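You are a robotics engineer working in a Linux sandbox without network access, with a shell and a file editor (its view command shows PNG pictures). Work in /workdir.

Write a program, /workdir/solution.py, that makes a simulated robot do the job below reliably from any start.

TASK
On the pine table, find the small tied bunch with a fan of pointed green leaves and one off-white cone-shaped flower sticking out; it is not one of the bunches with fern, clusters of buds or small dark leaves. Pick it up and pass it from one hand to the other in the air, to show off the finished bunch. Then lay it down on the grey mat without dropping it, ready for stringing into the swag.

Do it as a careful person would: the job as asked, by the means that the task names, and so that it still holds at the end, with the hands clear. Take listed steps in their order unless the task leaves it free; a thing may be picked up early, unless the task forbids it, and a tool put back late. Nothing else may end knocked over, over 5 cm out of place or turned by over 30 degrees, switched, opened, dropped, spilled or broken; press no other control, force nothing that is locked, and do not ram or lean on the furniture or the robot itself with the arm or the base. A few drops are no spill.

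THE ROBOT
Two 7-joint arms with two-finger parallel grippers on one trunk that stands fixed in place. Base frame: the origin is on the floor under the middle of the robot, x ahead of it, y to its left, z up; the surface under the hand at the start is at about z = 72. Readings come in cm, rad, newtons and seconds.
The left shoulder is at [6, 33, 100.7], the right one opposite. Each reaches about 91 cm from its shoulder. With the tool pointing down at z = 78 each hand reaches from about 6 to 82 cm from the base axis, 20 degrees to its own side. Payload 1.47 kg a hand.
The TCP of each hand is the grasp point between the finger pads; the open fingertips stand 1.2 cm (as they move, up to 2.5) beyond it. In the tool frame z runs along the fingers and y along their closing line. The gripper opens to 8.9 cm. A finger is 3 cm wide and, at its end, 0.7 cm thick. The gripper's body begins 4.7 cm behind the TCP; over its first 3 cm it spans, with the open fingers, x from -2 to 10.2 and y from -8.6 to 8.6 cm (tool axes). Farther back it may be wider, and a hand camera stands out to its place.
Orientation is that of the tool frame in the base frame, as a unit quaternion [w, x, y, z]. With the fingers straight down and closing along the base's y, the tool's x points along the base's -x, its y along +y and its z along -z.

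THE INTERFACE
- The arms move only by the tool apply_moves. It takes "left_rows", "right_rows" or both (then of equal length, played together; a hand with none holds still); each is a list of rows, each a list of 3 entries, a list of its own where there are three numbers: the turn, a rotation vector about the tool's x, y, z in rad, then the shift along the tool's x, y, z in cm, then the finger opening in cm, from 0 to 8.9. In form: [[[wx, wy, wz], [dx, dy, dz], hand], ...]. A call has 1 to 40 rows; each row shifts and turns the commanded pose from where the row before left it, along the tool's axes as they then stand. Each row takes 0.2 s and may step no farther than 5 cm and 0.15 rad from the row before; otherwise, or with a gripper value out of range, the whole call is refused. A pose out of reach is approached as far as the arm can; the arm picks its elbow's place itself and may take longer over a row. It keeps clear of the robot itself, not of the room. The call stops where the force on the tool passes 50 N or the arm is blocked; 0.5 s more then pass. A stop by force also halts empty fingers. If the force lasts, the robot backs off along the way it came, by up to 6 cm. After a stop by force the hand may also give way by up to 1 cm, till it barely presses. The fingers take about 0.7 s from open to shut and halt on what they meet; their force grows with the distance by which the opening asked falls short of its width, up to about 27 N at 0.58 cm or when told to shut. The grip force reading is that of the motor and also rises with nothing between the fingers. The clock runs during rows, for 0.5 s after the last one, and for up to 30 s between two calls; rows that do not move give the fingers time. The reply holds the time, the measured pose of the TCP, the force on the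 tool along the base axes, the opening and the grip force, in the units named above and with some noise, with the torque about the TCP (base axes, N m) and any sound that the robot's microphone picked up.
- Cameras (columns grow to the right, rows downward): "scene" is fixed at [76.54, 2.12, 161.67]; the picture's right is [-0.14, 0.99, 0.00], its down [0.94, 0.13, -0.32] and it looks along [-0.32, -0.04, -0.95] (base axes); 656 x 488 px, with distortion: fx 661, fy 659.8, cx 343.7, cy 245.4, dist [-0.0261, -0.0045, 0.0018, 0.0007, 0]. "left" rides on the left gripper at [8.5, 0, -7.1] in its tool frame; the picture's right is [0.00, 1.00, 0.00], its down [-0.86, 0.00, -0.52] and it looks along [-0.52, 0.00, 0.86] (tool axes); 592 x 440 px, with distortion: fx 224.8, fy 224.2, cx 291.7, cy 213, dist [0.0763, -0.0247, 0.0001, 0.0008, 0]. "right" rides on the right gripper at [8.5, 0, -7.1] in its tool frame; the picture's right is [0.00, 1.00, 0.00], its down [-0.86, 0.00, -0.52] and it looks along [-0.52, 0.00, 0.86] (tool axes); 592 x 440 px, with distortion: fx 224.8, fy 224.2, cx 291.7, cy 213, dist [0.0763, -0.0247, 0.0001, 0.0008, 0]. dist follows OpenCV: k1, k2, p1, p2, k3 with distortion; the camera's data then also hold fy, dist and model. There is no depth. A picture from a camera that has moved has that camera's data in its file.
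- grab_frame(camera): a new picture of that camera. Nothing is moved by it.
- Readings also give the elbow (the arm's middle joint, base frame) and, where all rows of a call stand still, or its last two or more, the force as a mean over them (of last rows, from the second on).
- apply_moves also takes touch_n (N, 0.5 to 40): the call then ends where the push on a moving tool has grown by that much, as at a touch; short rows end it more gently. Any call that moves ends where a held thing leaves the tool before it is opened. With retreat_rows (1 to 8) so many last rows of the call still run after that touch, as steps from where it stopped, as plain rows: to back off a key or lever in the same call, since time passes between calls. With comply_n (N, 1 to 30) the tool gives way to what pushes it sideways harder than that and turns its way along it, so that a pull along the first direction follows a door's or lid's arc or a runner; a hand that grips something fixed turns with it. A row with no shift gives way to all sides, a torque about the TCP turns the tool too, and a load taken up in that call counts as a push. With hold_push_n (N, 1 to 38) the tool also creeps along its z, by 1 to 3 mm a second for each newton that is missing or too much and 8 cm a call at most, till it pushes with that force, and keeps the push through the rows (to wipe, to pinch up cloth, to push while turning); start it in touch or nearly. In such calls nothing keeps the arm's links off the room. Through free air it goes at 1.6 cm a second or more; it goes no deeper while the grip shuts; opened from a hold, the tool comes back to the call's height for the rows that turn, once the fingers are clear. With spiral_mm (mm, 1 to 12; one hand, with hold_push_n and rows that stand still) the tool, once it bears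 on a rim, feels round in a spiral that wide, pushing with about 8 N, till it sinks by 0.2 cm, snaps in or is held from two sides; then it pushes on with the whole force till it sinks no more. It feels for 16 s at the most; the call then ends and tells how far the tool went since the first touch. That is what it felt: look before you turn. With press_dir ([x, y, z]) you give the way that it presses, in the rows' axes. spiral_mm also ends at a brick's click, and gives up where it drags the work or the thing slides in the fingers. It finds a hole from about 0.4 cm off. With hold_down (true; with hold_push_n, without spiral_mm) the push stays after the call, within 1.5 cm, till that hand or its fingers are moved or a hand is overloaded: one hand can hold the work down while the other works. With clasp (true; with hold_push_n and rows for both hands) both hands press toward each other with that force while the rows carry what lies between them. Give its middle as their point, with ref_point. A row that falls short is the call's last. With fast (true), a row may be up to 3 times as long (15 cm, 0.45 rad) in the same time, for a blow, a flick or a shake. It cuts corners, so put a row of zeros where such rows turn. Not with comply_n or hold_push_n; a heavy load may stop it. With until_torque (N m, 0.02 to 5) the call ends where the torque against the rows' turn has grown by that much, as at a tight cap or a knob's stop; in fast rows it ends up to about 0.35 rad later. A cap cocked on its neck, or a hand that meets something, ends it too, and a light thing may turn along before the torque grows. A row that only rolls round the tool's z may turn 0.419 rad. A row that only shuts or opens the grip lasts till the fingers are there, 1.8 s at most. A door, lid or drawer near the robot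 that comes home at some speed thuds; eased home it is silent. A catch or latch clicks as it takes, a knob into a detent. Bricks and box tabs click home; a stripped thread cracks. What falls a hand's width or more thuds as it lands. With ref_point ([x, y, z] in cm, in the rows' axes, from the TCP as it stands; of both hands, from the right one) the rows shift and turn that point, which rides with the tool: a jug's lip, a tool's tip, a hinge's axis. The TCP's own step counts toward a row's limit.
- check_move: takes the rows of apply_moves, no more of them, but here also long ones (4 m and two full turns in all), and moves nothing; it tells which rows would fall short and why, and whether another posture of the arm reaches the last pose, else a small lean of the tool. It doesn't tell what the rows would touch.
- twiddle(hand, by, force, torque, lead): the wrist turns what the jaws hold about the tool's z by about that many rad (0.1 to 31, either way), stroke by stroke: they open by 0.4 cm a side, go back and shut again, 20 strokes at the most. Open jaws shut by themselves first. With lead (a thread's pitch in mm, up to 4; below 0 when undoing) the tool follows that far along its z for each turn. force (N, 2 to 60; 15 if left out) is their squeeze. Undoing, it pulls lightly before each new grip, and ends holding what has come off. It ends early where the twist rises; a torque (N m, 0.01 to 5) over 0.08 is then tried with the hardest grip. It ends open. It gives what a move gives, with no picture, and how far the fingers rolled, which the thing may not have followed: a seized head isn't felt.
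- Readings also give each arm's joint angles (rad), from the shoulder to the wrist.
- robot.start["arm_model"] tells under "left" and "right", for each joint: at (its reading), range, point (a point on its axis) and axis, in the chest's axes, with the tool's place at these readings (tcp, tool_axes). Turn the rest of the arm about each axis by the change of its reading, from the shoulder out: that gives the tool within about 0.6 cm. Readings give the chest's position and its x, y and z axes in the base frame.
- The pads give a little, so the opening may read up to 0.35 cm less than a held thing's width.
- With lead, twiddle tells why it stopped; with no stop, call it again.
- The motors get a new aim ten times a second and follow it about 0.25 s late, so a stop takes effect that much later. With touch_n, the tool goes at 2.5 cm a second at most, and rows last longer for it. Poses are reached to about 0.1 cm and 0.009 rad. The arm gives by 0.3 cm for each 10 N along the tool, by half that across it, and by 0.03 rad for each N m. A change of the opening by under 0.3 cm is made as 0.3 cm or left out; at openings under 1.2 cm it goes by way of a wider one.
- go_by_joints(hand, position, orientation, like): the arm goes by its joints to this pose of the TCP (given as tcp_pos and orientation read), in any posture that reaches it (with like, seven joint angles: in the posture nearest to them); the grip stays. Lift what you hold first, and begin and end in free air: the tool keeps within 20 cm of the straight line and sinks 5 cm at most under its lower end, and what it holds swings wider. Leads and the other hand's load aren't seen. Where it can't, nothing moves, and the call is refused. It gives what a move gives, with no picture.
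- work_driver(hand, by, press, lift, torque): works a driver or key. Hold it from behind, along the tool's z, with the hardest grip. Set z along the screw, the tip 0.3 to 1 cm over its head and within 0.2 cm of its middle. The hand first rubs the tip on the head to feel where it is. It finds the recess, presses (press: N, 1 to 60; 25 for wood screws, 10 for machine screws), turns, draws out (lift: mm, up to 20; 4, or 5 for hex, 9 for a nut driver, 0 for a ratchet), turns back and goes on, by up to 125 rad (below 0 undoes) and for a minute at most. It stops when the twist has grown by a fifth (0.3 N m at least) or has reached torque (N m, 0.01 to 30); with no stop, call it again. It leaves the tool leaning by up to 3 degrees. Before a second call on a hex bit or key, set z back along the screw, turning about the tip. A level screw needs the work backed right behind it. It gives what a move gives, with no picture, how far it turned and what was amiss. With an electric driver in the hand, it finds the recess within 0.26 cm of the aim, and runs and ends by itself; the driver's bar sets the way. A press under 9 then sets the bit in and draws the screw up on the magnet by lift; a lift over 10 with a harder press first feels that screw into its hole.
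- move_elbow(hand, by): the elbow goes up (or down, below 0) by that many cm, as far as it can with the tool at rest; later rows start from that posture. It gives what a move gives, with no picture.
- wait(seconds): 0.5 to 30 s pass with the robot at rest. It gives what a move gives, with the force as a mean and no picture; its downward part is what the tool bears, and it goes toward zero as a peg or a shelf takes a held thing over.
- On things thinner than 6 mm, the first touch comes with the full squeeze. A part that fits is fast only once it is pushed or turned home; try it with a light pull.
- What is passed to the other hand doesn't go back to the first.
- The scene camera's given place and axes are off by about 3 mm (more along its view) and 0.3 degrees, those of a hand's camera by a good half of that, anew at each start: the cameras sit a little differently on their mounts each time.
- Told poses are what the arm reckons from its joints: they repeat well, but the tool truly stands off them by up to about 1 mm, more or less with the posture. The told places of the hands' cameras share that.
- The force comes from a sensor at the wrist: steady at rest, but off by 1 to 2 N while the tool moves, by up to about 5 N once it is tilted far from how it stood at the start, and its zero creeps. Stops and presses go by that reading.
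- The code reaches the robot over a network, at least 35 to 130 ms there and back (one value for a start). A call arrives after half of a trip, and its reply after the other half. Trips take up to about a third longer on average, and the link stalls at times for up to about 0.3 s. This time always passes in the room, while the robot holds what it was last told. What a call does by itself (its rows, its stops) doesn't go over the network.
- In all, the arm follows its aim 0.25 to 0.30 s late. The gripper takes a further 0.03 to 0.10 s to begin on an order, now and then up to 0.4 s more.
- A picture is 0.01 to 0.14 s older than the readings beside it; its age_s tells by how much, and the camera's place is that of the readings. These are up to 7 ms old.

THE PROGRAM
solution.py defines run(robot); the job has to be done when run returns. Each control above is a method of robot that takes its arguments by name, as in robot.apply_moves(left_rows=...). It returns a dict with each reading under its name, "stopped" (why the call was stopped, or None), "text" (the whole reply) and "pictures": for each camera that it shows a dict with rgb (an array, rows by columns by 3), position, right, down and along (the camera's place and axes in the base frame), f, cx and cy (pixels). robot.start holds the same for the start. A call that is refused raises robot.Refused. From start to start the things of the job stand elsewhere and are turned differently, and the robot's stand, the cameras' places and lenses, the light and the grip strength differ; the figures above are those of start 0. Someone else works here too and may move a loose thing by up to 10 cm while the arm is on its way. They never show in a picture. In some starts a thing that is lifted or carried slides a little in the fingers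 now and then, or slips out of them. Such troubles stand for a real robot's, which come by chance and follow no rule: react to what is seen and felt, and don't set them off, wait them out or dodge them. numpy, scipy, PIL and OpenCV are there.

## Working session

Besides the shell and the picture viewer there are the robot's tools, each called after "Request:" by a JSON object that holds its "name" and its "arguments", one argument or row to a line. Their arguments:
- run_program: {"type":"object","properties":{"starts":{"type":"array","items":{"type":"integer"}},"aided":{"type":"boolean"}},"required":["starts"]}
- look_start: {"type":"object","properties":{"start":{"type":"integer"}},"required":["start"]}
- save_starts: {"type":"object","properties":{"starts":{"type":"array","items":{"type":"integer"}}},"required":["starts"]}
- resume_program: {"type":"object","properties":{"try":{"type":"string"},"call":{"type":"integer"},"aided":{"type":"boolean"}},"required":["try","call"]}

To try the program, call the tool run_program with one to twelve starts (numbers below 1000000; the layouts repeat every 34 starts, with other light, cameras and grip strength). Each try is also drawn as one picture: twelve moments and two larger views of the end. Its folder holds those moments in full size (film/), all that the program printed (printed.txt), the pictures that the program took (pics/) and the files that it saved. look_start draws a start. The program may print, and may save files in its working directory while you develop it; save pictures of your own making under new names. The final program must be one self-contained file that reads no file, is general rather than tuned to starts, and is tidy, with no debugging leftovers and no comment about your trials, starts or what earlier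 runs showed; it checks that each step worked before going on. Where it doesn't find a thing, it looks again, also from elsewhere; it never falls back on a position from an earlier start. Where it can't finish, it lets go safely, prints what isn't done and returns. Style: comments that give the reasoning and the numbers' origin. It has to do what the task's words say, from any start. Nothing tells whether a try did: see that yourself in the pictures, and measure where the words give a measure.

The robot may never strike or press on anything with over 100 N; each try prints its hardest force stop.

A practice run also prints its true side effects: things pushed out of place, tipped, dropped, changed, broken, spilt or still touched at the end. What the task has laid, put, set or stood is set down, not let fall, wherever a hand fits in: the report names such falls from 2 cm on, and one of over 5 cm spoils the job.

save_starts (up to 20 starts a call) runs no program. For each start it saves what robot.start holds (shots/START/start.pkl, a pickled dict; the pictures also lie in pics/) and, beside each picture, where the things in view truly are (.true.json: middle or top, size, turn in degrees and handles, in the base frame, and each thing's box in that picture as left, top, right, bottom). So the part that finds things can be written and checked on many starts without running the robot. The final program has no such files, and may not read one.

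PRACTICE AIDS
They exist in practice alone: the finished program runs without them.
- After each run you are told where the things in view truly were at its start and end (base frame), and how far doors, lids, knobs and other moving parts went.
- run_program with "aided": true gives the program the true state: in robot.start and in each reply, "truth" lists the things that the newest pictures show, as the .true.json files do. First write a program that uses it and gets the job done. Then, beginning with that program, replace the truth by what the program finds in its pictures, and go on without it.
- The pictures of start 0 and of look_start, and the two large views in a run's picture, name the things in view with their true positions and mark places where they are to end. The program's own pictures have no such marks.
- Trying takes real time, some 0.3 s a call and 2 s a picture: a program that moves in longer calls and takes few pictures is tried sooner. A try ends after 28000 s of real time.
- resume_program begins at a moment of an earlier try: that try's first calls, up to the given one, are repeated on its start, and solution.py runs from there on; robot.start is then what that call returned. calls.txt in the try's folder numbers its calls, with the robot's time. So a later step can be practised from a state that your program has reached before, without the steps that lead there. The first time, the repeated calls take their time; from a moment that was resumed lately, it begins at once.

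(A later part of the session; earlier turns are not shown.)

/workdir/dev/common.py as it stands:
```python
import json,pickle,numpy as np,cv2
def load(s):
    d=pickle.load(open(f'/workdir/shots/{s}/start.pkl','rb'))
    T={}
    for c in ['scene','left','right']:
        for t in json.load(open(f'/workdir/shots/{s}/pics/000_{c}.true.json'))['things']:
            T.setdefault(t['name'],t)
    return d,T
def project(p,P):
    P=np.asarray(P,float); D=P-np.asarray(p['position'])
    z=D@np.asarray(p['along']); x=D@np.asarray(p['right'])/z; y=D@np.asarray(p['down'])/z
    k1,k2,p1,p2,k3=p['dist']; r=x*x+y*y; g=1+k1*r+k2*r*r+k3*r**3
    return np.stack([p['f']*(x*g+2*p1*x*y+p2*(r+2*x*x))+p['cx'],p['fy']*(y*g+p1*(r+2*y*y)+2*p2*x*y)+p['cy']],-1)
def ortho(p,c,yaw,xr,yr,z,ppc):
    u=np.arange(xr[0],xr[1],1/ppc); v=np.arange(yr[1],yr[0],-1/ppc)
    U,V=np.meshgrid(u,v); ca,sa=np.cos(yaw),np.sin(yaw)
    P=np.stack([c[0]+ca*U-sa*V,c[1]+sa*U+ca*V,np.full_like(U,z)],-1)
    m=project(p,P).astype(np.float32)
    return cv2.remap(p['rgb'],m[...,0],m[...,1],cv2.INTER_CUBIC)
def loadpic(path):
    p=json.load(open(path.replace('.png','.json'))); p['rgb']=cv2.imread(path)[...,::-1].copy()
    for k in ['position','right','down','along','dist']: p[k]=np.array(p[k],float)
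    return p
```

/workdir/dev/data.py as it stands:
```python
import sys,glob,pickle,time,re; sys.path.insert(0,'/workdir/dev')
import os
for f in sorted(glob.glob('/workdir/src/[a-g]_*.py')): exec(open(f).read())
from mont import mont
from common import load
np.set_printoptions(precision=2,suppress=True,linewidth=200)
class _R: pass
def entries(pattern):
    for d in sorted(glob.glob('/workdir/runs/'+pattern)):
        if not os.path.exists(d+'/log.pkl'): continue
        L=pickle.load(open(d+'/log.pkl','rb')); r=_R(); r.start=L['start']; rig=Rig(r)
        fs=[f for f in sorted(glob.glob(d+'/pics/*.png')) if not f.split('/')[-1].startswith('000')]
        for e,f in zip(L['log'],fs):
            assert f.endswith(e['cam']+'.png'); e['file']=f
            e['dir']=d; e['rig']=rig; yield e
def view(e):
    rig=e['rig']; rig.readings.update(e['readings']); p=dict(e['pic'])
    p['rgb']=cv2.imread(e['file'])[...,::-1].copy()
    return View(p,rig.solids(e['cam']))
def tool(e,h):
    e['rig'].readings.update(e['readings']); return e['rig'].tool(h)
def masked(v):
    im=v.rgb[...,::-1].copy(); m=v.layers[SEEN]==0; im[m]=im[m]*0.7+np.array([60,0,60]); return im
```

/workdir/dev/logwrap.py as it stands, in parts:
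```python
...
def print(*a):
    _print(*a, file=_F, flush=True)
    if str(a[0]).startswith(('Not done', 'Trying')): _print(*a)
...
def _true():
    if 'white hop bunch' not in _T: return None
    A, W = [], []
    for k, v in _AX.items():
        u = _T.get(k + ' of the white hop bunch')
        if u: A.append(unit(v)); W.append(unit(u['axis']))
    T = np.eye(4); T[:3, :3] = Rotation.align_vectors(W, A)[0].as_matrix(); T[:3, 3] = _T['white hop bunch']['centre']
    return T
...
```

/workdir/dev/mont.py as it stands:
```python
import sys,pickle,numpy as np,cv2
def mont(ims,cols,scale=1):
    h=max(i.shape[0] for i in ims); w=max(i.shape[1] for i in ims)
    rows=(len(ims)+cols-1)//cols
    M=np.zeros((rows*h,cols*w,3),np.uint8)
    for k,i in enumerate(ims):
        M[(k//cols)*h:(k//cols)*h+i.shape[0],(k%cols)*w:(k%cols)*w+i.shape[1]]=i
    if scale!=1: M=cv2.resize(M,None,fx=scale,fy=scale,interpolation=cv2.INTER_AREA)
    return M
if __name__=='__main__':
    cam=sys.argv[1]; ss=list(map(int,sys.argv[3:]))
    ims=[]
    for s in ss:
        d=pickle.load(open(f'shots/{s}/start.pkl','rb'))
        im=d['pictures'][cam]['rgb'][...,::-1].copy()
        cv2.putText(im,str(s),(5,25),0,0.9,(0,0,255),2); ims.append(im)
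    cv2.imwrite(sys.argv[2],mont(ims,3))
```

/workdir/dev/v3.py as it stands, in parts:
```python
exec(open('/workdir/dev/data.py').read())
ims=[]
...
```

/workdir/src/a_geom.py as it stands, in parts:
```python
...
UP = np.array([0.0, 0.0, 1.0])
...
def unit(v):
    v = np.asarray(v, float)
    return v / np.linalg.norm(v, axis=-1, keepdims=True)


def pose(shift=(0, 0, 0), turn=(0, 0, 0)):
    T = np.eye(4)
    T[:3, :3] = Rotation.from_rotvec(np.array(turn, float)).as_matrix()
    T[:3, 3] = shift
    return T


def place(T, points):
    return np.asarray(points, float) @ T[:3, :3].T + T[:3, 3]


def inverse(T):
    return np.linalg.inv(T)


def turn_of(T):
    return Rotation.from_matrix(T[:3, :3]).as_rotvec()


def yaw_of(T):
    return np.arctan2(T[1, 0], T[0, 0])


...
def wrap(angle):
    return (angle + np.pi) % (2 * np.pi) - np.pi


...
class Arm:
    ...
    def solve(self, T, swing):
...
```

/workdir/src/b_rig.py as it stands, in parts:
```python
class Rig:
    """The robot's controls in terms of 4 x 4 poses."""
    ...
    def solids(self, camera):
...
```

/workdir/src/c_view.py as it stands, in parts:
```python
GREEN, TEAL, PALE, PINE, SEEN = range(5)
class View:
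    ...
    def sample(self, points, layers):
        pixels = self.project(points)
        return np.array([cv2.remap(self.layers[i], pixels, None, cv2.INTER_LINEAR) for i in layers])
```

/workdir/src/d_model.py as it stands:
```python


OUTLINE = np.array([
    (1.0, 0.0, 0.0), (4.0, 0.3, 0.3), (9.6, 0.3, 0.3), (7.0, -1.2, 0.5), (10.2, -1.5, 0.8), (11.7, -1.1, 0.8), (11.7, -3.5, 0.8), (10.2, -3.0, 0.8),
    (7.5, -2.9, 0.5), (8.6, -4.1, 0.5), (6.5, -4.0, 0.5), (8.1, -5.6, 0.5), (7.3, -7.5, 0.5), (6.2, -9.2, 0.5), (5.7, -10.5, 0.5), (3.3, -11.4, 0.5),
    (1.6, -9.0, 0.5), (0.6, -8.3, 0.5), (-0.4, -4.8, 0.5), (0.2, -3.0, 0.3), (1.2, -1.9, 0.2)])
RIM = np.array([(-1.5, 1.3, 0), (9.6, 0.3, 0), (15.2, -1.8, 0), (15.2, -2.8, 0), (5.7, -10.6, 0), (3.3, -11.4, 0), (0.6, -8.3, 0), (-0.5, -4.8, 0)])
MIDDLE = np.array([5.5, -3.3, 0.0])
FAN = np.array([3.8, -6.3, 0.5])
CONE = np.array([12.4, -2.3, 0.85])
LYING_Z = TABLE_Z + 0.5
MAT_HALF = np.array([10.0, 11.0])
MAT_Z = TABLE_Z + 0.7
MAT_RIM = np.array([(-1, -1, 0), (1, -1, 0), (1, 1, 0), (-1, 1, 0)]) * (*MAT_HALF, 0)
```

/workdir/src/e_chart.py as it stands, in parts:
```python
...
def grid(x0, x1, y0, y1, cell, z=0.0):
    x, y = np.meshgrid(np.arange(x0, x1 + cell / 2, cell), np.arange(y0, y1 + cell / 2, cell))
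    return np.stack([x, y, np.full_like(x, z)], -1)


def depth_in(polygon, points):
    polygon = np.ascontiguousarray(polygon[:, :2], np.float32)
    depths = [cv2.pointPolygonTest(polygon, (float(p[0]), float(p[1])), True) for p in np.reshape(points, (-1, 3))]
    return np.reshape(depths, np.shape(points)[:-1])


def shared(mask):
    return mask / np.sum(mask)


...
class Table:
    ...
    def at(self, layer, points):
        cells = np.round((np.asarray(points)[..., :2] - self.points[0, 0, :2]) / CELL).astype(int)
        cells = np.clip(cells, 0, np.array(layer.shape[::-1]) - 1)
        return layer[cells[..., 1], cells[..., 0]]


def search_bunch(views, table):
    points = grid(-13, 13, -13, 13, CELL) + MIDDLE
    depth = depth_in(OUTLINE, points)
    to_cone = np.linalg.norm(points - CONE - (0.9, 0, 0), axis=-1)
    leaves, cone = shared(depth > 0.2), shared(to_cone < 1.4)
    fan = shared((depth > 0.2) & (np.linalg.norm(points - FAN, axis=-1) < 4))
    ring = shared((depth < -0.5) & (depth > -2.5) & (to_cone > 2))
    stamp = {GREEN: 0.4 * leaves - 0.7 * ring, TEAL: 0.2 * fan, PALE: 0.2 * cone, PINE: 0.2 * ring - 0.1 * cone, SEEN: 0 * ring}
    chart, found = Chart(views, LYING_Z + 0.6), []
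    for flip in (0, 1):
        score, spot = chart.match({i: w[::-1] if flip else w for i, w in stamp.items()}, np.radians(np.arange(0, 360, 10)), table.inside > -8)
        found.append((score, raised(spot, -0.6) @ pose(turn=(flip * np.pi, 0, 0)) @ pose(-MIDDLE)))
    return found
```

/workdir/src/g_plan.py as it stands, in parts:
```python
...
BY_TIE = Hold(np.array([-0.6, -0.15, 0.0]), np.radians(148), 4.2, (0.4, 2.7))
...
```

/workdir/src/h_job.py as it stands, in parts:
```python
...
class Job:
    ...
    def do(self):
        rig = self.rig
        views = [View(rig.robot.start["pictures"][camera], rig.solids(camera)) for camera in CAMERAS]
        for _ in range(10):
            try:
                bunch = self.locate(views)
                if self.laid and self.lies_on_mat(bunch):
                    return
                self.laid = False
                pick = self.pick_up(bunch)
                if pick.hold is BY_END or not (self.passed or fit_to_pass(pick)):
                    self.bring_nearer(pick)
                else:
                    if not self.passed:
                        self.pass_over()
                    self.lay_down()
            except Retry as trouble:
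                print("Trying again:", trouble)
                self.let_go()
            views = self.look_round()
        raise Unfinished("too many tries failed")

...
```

View /workdir/view/v3.png

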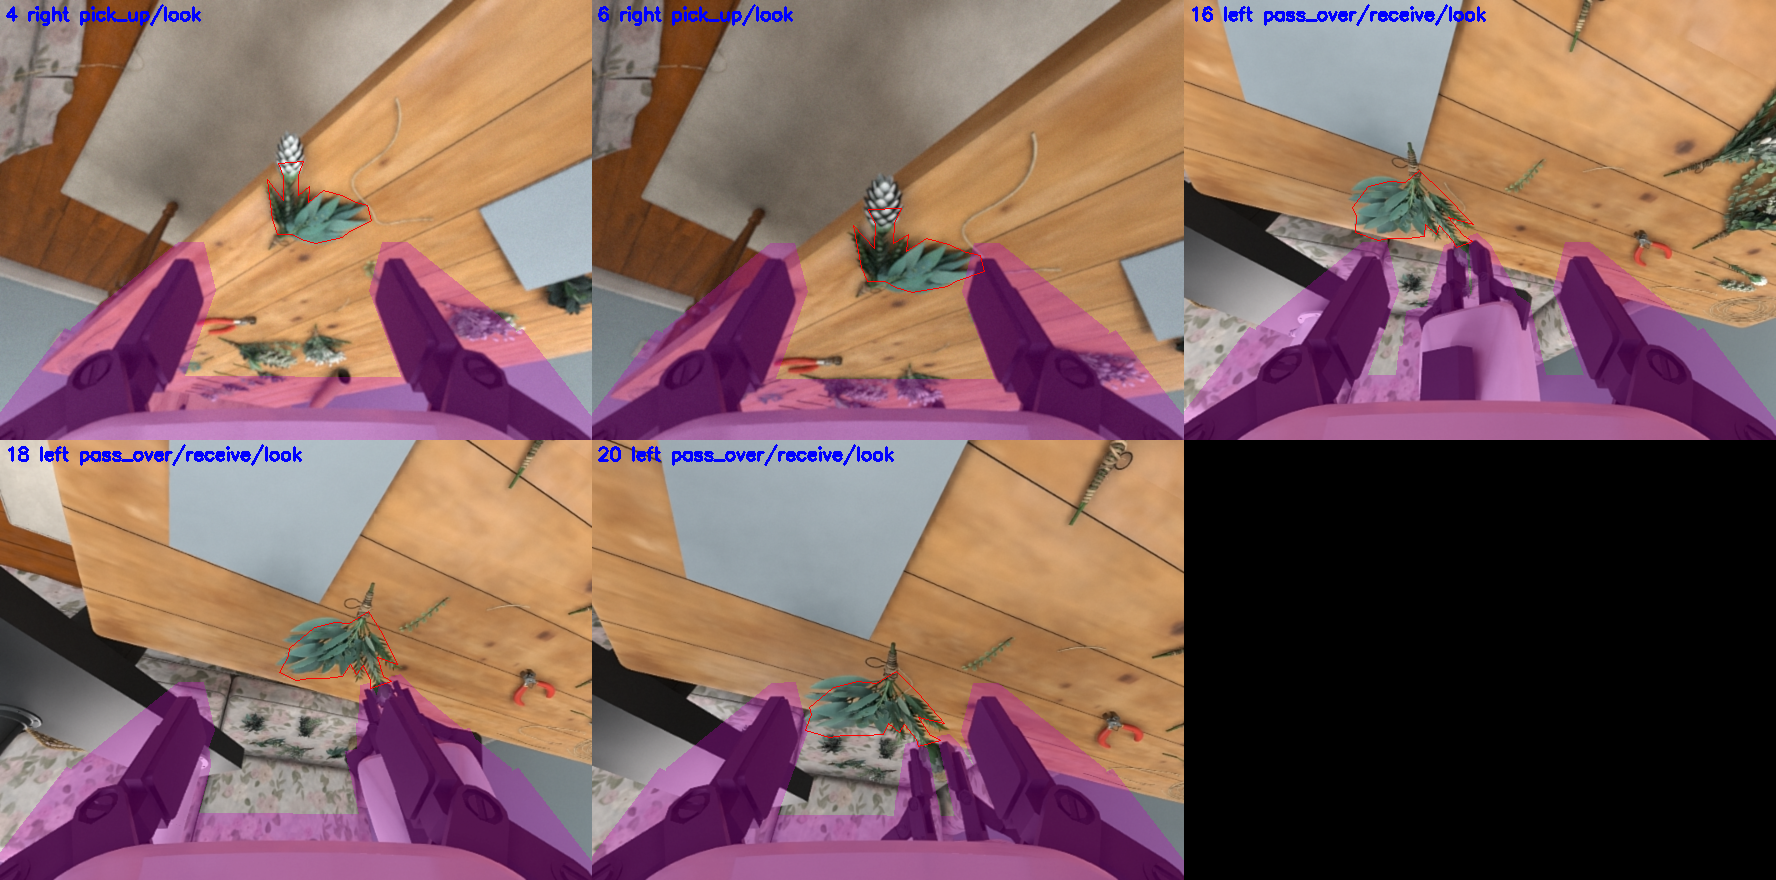

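```bash
cd /workdir; cat > dev/train.py <<'E'
exec(open('/workdir/dev/data.py').read())
from scipy import ndimage
PIV=np.array([1.1,-0.5,0]); CEN=np.array([5.0,-4.0,0.5])
def sagged(C,hop,fan):
    d=C[:,:3]-PIV; r=np.hypot(d[:,0],d[:,1]); ang=np.degrees(np.arctan2(d[:,1],d[:,0]))
    k=np.where(d[:,0]-d[:,1]>0,np.where(ang>-32,hop,fan),0); out=C.copy(); out[:,2]+=r*np.radians(k); return out
def patch(v,B,cell=0.2,half=10.5):
    c=place(B,CEN); a=unit(c-v.origin); u=unit(np.cross(a,[0.3,1,0.1])); w=np.cross(a,u)
    g=grid(-half,half,-half,half,cell); P=c+g[...,:1]*u+g[...,1:2]*w
    G,S=v.sample(P,[GREEN,SEEN]); Bi=inverse(B); o=place(Bi,v.origin); D=unit(place(Bi,P)-o)
    return dict(o=o,D=D,G=G,S=S,u=Bi[:3,:3]@u,w=Bi[:3,:3]@w,tau=np.hypot(0.05,0.45*np.linalg.norm(c-v.origin)/v.focal[0]))
def gather(pats):
    out=[]; cnt={}
    for pat in pats:
      for e in entries(pat):
        if e['true'] is None or None in e['now'] or e.get('stale'): continue
        kind='pick' if e['who'].startswith('pick_up/look') else 'recv' if 'receive' in e['who'] else 'held' if 'lay_down' in e['who'] and e['cam']=='scene' else None
        if not kind: continue
        cnt[e['dir'],kind]=cnt.get((e['dir'],kind),0)+1
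        if cnt[e['dir'],kind]>(4 if kind!='held' else 1): continue
        p=patch(view(e),e['true']); p.update(kind=kind,hop=e['now'][0]+1.1,fan=e['now'][1]-0.1); 
        if p['S'].mean()>0.5: out.append(p)
    for s in range(20):
        d,T=load(s); r=_R(); r.start=d; rig=Rig(r); b=T['white hop bunch']
        p=patch(View(d['pictures']['scene'],rig.solids('scene')),pose(b['centre'],np.radians(b['yaw'])*UP)); p.update(kind='scene',hop=0,fan=0)
        if p['S'].mean()>0.8: out.append(p)
    return out
def signed(p,C,D):
    c=sagged(C,p['hop'],p['fan'])[:,:3]+p['off'][0]*p['u']+p['off'][1]*p['w']-p['o']
    t=D@c.T; dist=np.sqrt(np.maximum((c*c).sum(1)-t*t,1e-8)); sd=dist-C[:,3]; k=sd.argmin(1); i=np.arange(len(D))
    return sd[i,k],k,(c[k]-t[i,k,None]*D)/dist[i,k,None]
if __name__=='__main__':
    P=gather(sys.argv[2:]); N=int(sys.argv[1]); print(len(P),[sum(p['kind']==k for p in P) for k in('pick','recv','held','scene')])
    for p in P: p['off']=np.zeros(2)
    V=np.stack(np.meshgrid(np.arange(-2.5,13,.2),np.arange(-12.5,2.5,.2),np.arange(-0.7,2.7,.2),indexing='ij'),-1); F=V.reshape(-1,3); fr={}
    for p in P:
        c=sagged(F,p['hop'],p['fan'])-p['o']; a=np.cross(p['u'],p['w']); q=c*(((CEN-p['o'])@a)/(c@a))[:,None]+p['o']-CEN
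        ij=[(q@p['w']+10.5)/.2,(q@p['u']+10.5)/.2]; k='scene' if p['kind']=='held' else p['kind']
        fr[k]=fr.get(k,0)+np.array([ndimage.map_coordinates(p[x],ij,order=1) for x in 'GS'])
    occ=np.min([(g+0.3)/(s+0.3) for g,s in fr.values()],0).reshape(V.shape[:3])>0.55
    R=np.minimum(ndimage.distance_transform_edt(occ)*0.2,0.8); left=occ.copy(); C=[]
    for _ in range(N):
        sc=ndimage.uniform_filter(left*1.0,(5,5,3))*(R>0)*(0.4+R); at=np.unravel_index(sc.argmax(),sc.shape); C.append([*V[at],max(R[at]-0.05,0.25)]); left&=np.linalg.norm(V-V[at],axis=-1)>R[at]+0.35
    C=np.array(C); C[-1]=[-1.15,1.0,0,0.25]; rng=np.random.default_rng(0); m=np.zeros_like(C); v2=np.zeros_like(C)
    for p in P:
        D=p['D'].reshape(-1,3); ok=(p['S'].ravel()>0.95)&(signed(p,C,D)[0]<1.6); p['d']=D[ok]; p['g']=p['G'].ravel()[ok]; p['m']=np.zeros(2)
    IT=700
    for it in range(IT):
        grad=np.zeros_like(C); loss=0; used=np.zeros(N); miss=[]
        for p in P:
            i=rng.choice(len(p['d']),700); sd,k,n=signed(p,C,p['d'][i]); tau=p['tau']+0.12*max(0,1-it/300)
            y=1/(1+np.exp(np.clip(sd/tau,-30,30))); r=y-p['g'][i]; loss+=(r*r).mean(); gs=-r*y*(1-y)/tau*(1.5 if p['kind']=='recv' else 1)
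            gs+=-0.05*np.minimum(r,0)*(sd>0)*(sd<0.8)
            np.add.at(grad,k,np.c_[gs[:,None]*n,-gs]); np.add.at(used,k,y*(sd<0)); go=(gs[:,None]*n).sum(0)
            go=np.array([go@p['u'],go@p['w']])/700+p['off']*(0.002 if p['kind'] in('scene','held') else 0.02); p['m']=0.8*p['m']+0.2*go; p['off']-=p['m']*1.0*(1-0.9*it/IT)
        m=0.9*m+0.1*grad; v2=0.99*v2+0.01*grad**2; C-=0.03*(1-0.95*it/IT)*m/(1-0.9**(it+1))/(np.sqrt(v2/(1-0.99**(it+1)))+1e-6)
        C[:,3]=np.clip(C[:,3],0.15,1.1); C[:,2]=np.clip(C[:,2],-0.5,2.6)
        if it%100==0 or it==IT-1: print(it,loss/len(P))
    for k in('pick','recv','held','scene'): print(k,np.mean([p['off'][0]*p['u']+p['off'][1]*p['w'] for p in P if p['kind']==k],0),np.std([p['off'] for p in P if p['kind']==k],0))
    np.save('/workdir/dev/balls.npy',C); ims=[]
    for kind in('pick','recv','held','scene'):
        for p in [p for p in P if p['kind']==kind][:6]:
            sd=signed(p,C,p['D'].reshape(-1,3))[0].reshape(p['G'].shape); ims.append(cv2.resize(np.uint8(np.stack([(1-p['S'])*120,p['G']*255,(sd<0)*255.],-1)),None,fx=2.4,fy=2.4,interpolation=cv2.INTER_NEAREST))
    cv2.imwrite('/workdir/view/train.png',mont(ims,6))
E
time python dev/train.py 84 '00[89]_*'
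```

```text
53 [17, 15, 5, 16]
0 0.0870949365664169
100 0.0278557592064852
200 0.023305585498774158
300 0.022360297895628812
400 0.02292677627130564
500 0.02184611956556493
600 0.022543548157096145
699 0.022310865046505493
pick [ 0.03  0.09 -0.04] [0.19 0.12]
recv [ 0.02 -0.05  0.08] [0.11 0.22]
held [-0.11  0.08 -0.03] [0.18 0.06]
scene [-0.07 -0.05 -0.01] [0.4  0.26]
real	0m20.818s
user	0m21.079s
sys	0m0.636s
```

View /workdir/view/train.png

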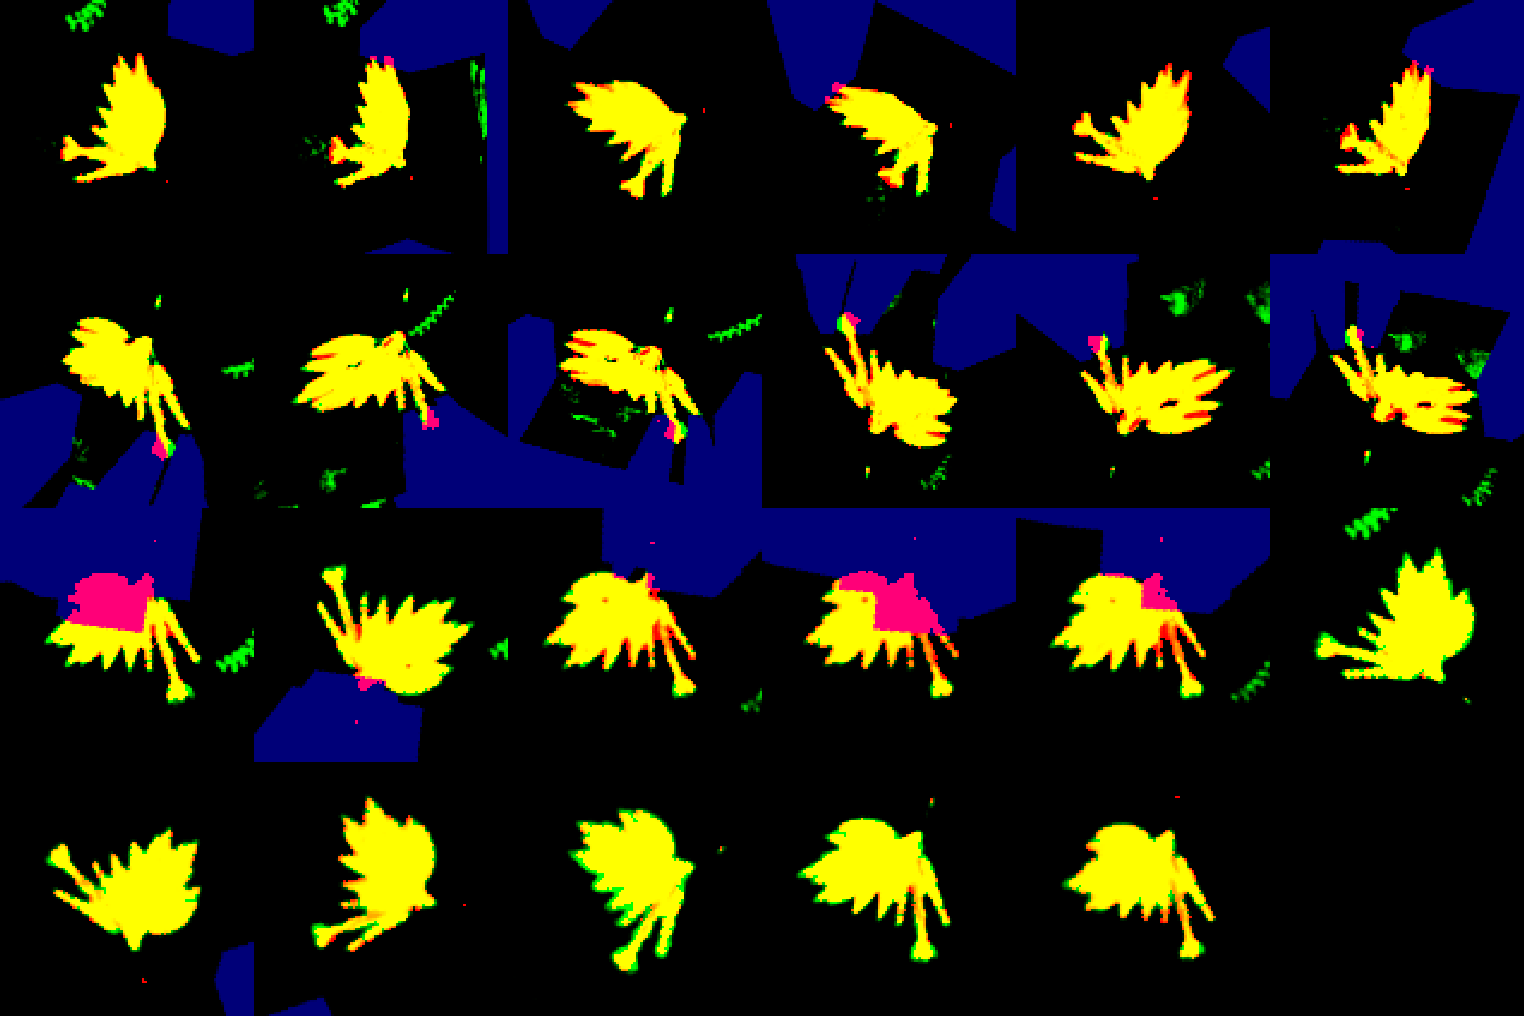

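```bash
cd /workdir; cat > dev/putballs.py <<'E'
import numpy as np,re,textwrap
C=np.load('/workdir/dev/balls.npy'); a=np.arctan2(C[:,1]+0.5,C[:,0]-1.1); r=np.hypot(C[:,1]+0.5,C[:,0]-1.1)
C=C[np.lexsort((r,-np.round(a/0.2)))]
txt=' '.join('(%d,_%d,_%d,_%.1f),'%(*np.round(c[:3]*10),c[3]*10) for c in C).replace('.0)',')')
txt='\n'.join('    '+l for l in textwrap.wrap(txt,112)).replace('_',' ')
s=open('/workdir/src/d_model.py').read()
s=re.sub(r'FOLIAGE = np.array\(\[.*?\]\) / 10',lambda m:'FOLIAGE = np.array([\n'+txt+'\n]) / 10',s,flags=re.S)
open('/workdir/src/d_model.py','w').write(s)
E
python - <<'E'
s=open('/workdir/src/d_model.py').read()
s=s[:s.index('OUTLINE =')]+'FOLIAGE = np.array([]) / 10\nKNOT = np.array([1.1, -0.5, 0.0])\n'+s[s.index('RIM ='):]
open('/workdir/src/d_model.py','w').write(s)
s=open('/workdir/src/e_chart.py').read()
s=s.replace("    depth = depth_in(OUTLINE, points)\n","    depth = (FOLIAGE[:, 3] - np.linalg.norm(points[..., None, :2] - FOLIAGE[:, :2], axis=-1)).max(-1)\n")
s=s.replace("shared(depth > 0.2), shared","shared(depth > 0), shared").replace("shared((depth > 0.2) & (np","shared((depth > 0) & (np").replace("(depth < -0.5) & (depth > -2.5)","(depth < -0.6) & (depth > -2.5)")
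open('/workdir/src/e_chart.py','w').write(s)
E
python dev/putballs.py
cat > src/f_fit.py <<'E'


def foliage(flower_bend=0.0, fan_bend=0.0):
    out = FOLIAGE[:, :2] - KNOT[:2]
    bend = np.where(np.arctan2(out[:, 1], out[:, 0]) > np.radians(-32), flower_bend, fan_bend)
    balls = FOLIAGE.copy()
    balls[:, 2] += np.linalg.norm(out, axis=1) * np.radians(bend) * (out[:, 0] > out[:, 1])
    return balls


class Patch:
    CELL, HALF = 0.15, 13.5

    def __init__(self, view, middle):
        self.origin, self.distance = view.origin, np.linalg.norm(middle - view.origin)
        along = unit(middle - view.origin)
        right = unit(np.cross(view.axes[1], along))
        self.axes = np.array([right, np.cross(along, right), along])
        points = middle + grid(-self.HALF, self.HALF, -self.HALF, self.HALF, self.CELL) @ self.axes
        self.green, self.seen = view.sample(points, [GREEN, SEEN])
        self.trust = 1 / (1 + (self.distance / 30) ** 2)

    def draw(self, bunch, balls):
        rays = (place(bunch, balls[:, :3]) - self.origin) @ self.axes.T
        scale = self.distance / np.maximum(rays[:, 2:], 2)
        discs = np.hstack([rays[:, :2] * scale + self.HALF, balls[:, 3:] * scale - 0.08]) * 16 / self.CELL
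        image = np.zeros(self.green.shape, np.uint8)
        for x, y, radius in np.round(discs).astype(int).tolist():
            cv2.circle(image, (x, y), max(radius, 1), 255, -1, cv2.LINE_AA, 4)
        return image / np.float32(255)

    def misfit(self, bunch, balls, blur):
        difference = cv2.resize((self.draw(bunch, balls) - self.green) * self.seen, None, fx=0.5, fy=0.5, interpolation=cv2.INTER_AREA)
        return cv2.GaussianBlur(difference, (0, 0), blur / self.CELL / 2).ravel()

    def overlap(self, bunch, balls):
        drawn = self.draw(bunch, balls)
        near = cv2.dilate(drawn, np.ones((11, 11))) * self.seen
        return np.array([(np.minimum(drawn, self.green) * near).sum(), (np.maximum(drawn, self.green) * near).sum(), 0.25 * drawn.sum()])


def fit(views, guess, balls, frame, slack, start=np.zeros(6)):
    def posed(change):
        return frame @ pose(change[:3], change[3:]) @ inverse(frame) @ guess

    change, prior = np.array(start, float), np.diag(1 / np.square(slack))
    patches = [Patch(view, place(posed(change), MIDDLE)) for view in views]
    patches = [patch for patch in patches if patch.overlap(posed(change), balls) @ (0, 1, -1) > 0]
    if not patches:
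        return guess, 0.0
    nudges = np.diag([0.1, 0.1, 0.1, 0.015, 0.015, 0.015])
    for blur in (1.5, 1.5, 1.0, 1.0, 0.6, 0.6, 0.3, 0.3, 0.3):
        normal, pull = prior.copy(), prior @ change
        for patch in patches:
            misfit = patch.misfit(posed(change), balls, blur)
            slopes = np.array([(patch.misfit(posed(change + nudge), balls, blur) - misfit) / nudge.sum() for nudge in nudges])
            weights = patch.trust * 0.5 / blur / (1 + (misfit / 0.35) ** 2)
            normal += slopes * weights @ slopes.T
            pull += slopes @ (weights * misfit)
        change -= np.linalg.solve(normal, pull)
    common, either, least = sum(patch.trust * patch.overlap(posed(change), balls) for patch in patches)
    return posed(change), common / max(either, least)


def settle(views, guess, mat):
    middle = place(guess, MIDDLE)
    on_mat = depth_in(place(mat, MAT_RIM), middle) > -6
    give = 0.5 if on_mat or guess[2, 2] < 0 else 0.1
    return fit(views, guess, FOLIAGE, pose(middle), (4, 4, give, give / 8, give / 8, 0.4))
E
cat > dev/t4.py <<'E'
exec(open('/workdir/dev/data.py').read())
rng=np.random.default_rng(1); mode=sys.argv[1]
def err(B,T,P): return (place(B,P)-place(T,P))@T[:3,:3]
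def rot(B,T): return np.degrees(turn_of(inverse(T)@B))
E=[e for pat in sys.argv[2:] for e in entries(pat) if e['true'] is not None and not e.get('stale')]; out=[]; cnt={}
for i,e in enumerate(E):
    T=e['true']; t0=time.time()
    if mode=='pick' and e['who'].startswith('pick_up/look'):
        cnt[e['dir']]=cnt.get(e['dir'],0)+1
        if cnt[e['dir']]>4: continue
        g=pose(place(T,MIDDLE)+[*rng.normal(0,1.2,2),0],(0,0,yaw_of(T)+rng.normal(0,0.1)))@pose(-MIDDLE); g[2,3]=LYING_Z
        B,q=settle([view(e)],g,pose((0,200,0))); r=np.r_[q,err(B,T,CONE),rot(B,T)]
    elif mode in('recv','near') and 'receive' in e['who'] and 'receive' not in E[i-1]['who'] and 'receive' in E[i+2]['who']:
        G=tool(e,e['holder']); g=G@e['held']; fr=G@pose((0,0,1.5)); g=fr@pose(rng.normal(0,1,3)*(0.5,0.1,0.3),rng.normal(0,1,3)*(0.04,0.12,0.04))@inverse(fr)@g
        vs=[view(x) for x in (E[i:i+2] if mode=='recv' else E[i+2:i+3])]
        B,q=fit(vs,g,foliage(3.1,-2.2),fr,(1,0.3,1,0.12,0.3,0.12)); r=np.r_[q,err(B,T,BY_TIE.site),rot(B,T)]
    elif mode=='held' and 'lay_down' in e['who'] and e['cam']=='scene':
        G=tool(e,e['holder']); g=G@e['held']; fr=G@pose((0,0,1.2)); g=fr@pose(rng.normal(0,1,3)*(0.3,0.1,0.3),rng.normal(0,1,3)*(0.1,0.15,0.1))@inverse(fr)@g
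        B,q=fit([view(x) for x in E[i:i+3]],g,foliage(-1.3,-2.2),fr,(0.5,0.5,0.5,0.2,0.3,0.2)); r=np.r_[q,err(B,T,MIDDLE),rot(B,T)]
    else: continue
    out.append(r); print(e['dir'][-11:],e['n'],r,'%.1fs'%(time.time()-t0))
print('mean',np.mean(out,0),'\nstd ',np.std(out,0))
E
for m in pick recv near held; do echo $m; python dev/t4.py $m '00[89]_*'; done
```

```text
pick
/008_start0 4 [ 0.9   0.33 -0.06 -0.01  0.09 -0.14 -0.27] 0.0s
/008_start0 6 [ 0.89  0.22 -0.09 -0.01 -0.   -0.09  0.17] 0.0s
/008_start3 4 [ 0.89  0.12  0.    0.17 -0.13 -0.77 -0.84] 0.0s
/008_start3 6 [ 0.88  0.04  0.03  0.16 -0.16 -0.84 -1.05] 0.0s
/009_start1 4 [ 0.88 -0.02  0.19 -0.02  0.12 -0.19 -0.56] 0.0s
/009_start1 6 [ 0.85 -0.09  0.22 -0.01  0.05 -0.24  0.01] 0.0s
009_start11 4 [ 0.89  0.41  0.2   0.    0.09 -0.07 -0.54] 0.0s
009_start11 6 [ 0.87  0.47  0.08 -0.    0.07 -0.16 -0.82] 0.0s
/009_start2 4 [ 0.9  -0.2   0.17  0.21  0.33 -0.98  0.18] 0.0s
/009_start2 6 [ 0.88 -0.41  0.17  0.22  0.29 -1.07 -0.11] 0.0s
/009_start4 4 [ 0.88  0.25 -0.2   0.34 -0.25 -1.55 -1.14] 0.0s
/009_start4 6 [ 0.85  0.3  -0.22  0.33 -0.31 -1.61 -1.39] 0.0s
/009_start4 34 [ 0.9   0.24 -0.18  0.23  0.42 -1.17 -0.21] 0.0s
/009_start4 36 [ 0.86  0.2  -0.13  0.22  0.35 -1.23 -0.12] 0.0s
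/009_start8 4 [ 0.88  0.01  0.36  0.01 -0.06  0.04  0.16] 0.0s
/009_start8 6 [ 0.81 -0.03  0.36  0.01 -0.04  0.    0.25] 0.0s
/009_start8 26 [ 0.9   0.13  0.16  0.16 -0.05 -0.79 -0.57] 0.0s
/009_start8 28 [ 0.88 -0.03  0.2   0.18 -0.13 -0.9  -0.7 ] 0.0s
mean [ 0.88  0.11  0.07  0.12  0.04 -0.65 -0.42] 
std  [0.02 0.21 0.18 0.12 0.2  0.54 0.49]
recv
/008_start0 18 [ 0.89  0.29 -0.02  0.25 -0.54  0.94 -0.7 ] 0.1s
/008_start3 16 [ 0.85 -0.11  0.03  0.21  0.56  1.88 -0.09] 0.1s
/009_start1 16 [ 0.9  -0.41  0.29  0.1  -0.87  0.25 -0.37] 0.1s
009_start11 16 [ 0.89 -0.22 -0.12  0.12 -0.07  0.71 -0.14] 0.1s
/009_start2 16 [ 0.88 -0.02 -0.19  0.27  1.28  0.86  0.89] 0.1s
mean [ 0.88 -0.09 -0.    0.19  0.07  0.93 -0.08] 
std  [0.02 0.23 0.17 0.07 0.77 0.53 0.53]
near
/008_start0 18 [ 0.85  0.42 -0.14  0.37  1.64  0.03  0.53] 0.0s
/008_start3 16 [ 0.82  0.32 -0.21 -0.07  1.7  -0.07  0.83] 0.0s
/009_start1 16 [ 0.85 -0.15  0.22  0.09  0.92  0.21  0.11] 0.0s
009_start11 16 [ 0.84  0.08 -0.37  0.01  1.36  0.4   1.23] 0.0s
/009_start2 16 [ 0.81  0.14 -0.29  0.28  3.11  0.29  2.07] 0.0s
mean [ 0.83  0.16 -0.16  0.14  1.75  0.17  0.95] 
std  [0.01 0.2  0.2  0.17 0.74 0.17 0.67]
held
/008_start0 31 [ 0.74  0.19  0.24  0.33  1.79 -0.41  0.3 ] 0.1s
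/008_start0 36 [ 0.75  0.2   0.17  0.23  0.46 -0.2  -0.92] 0.1s
/008_start3 29 [ 0.86  0.22 -0.15  0.3  -1.94  1.55  0.17] 0.1s
/008_start3 34 [ 0.8   0.18 -0.03  0.1   4.54  0.7  -0.12] 0.1s
/009_start1 29 [ 0.71 -0.14 -0.16  0.28  2.75 -2.27 -1.4 ] 0.1s
/009_start1 34 [ 0.73 -0.28  0.08  0.1  -2.66  1.71 -1.24] 0.1s
009_start11 29 [ 0.69 -0.09  0.09  0.32 -0.17  0.08  1.17] 0.1s
009_start11 34 [ 0.69  0.2   0.02 -0.04 -2.55  4.09  1.43] 0.1s
/009_start2 29 [ 0.72 -0.2  -0.08  0.41  1.   -2.08 -2.24] 0.1s
/009_start2 34 [ 0.72 -0.28 -0.08  0.47 -0.3  -2.58 -1.37] 0.1s
mean [ 0.74 -0.    0.01  0.25  0.29  0.06 -0.42] 
std  [0.05 0.2  0.13 0.15 2.22 1.97 1.14]
```

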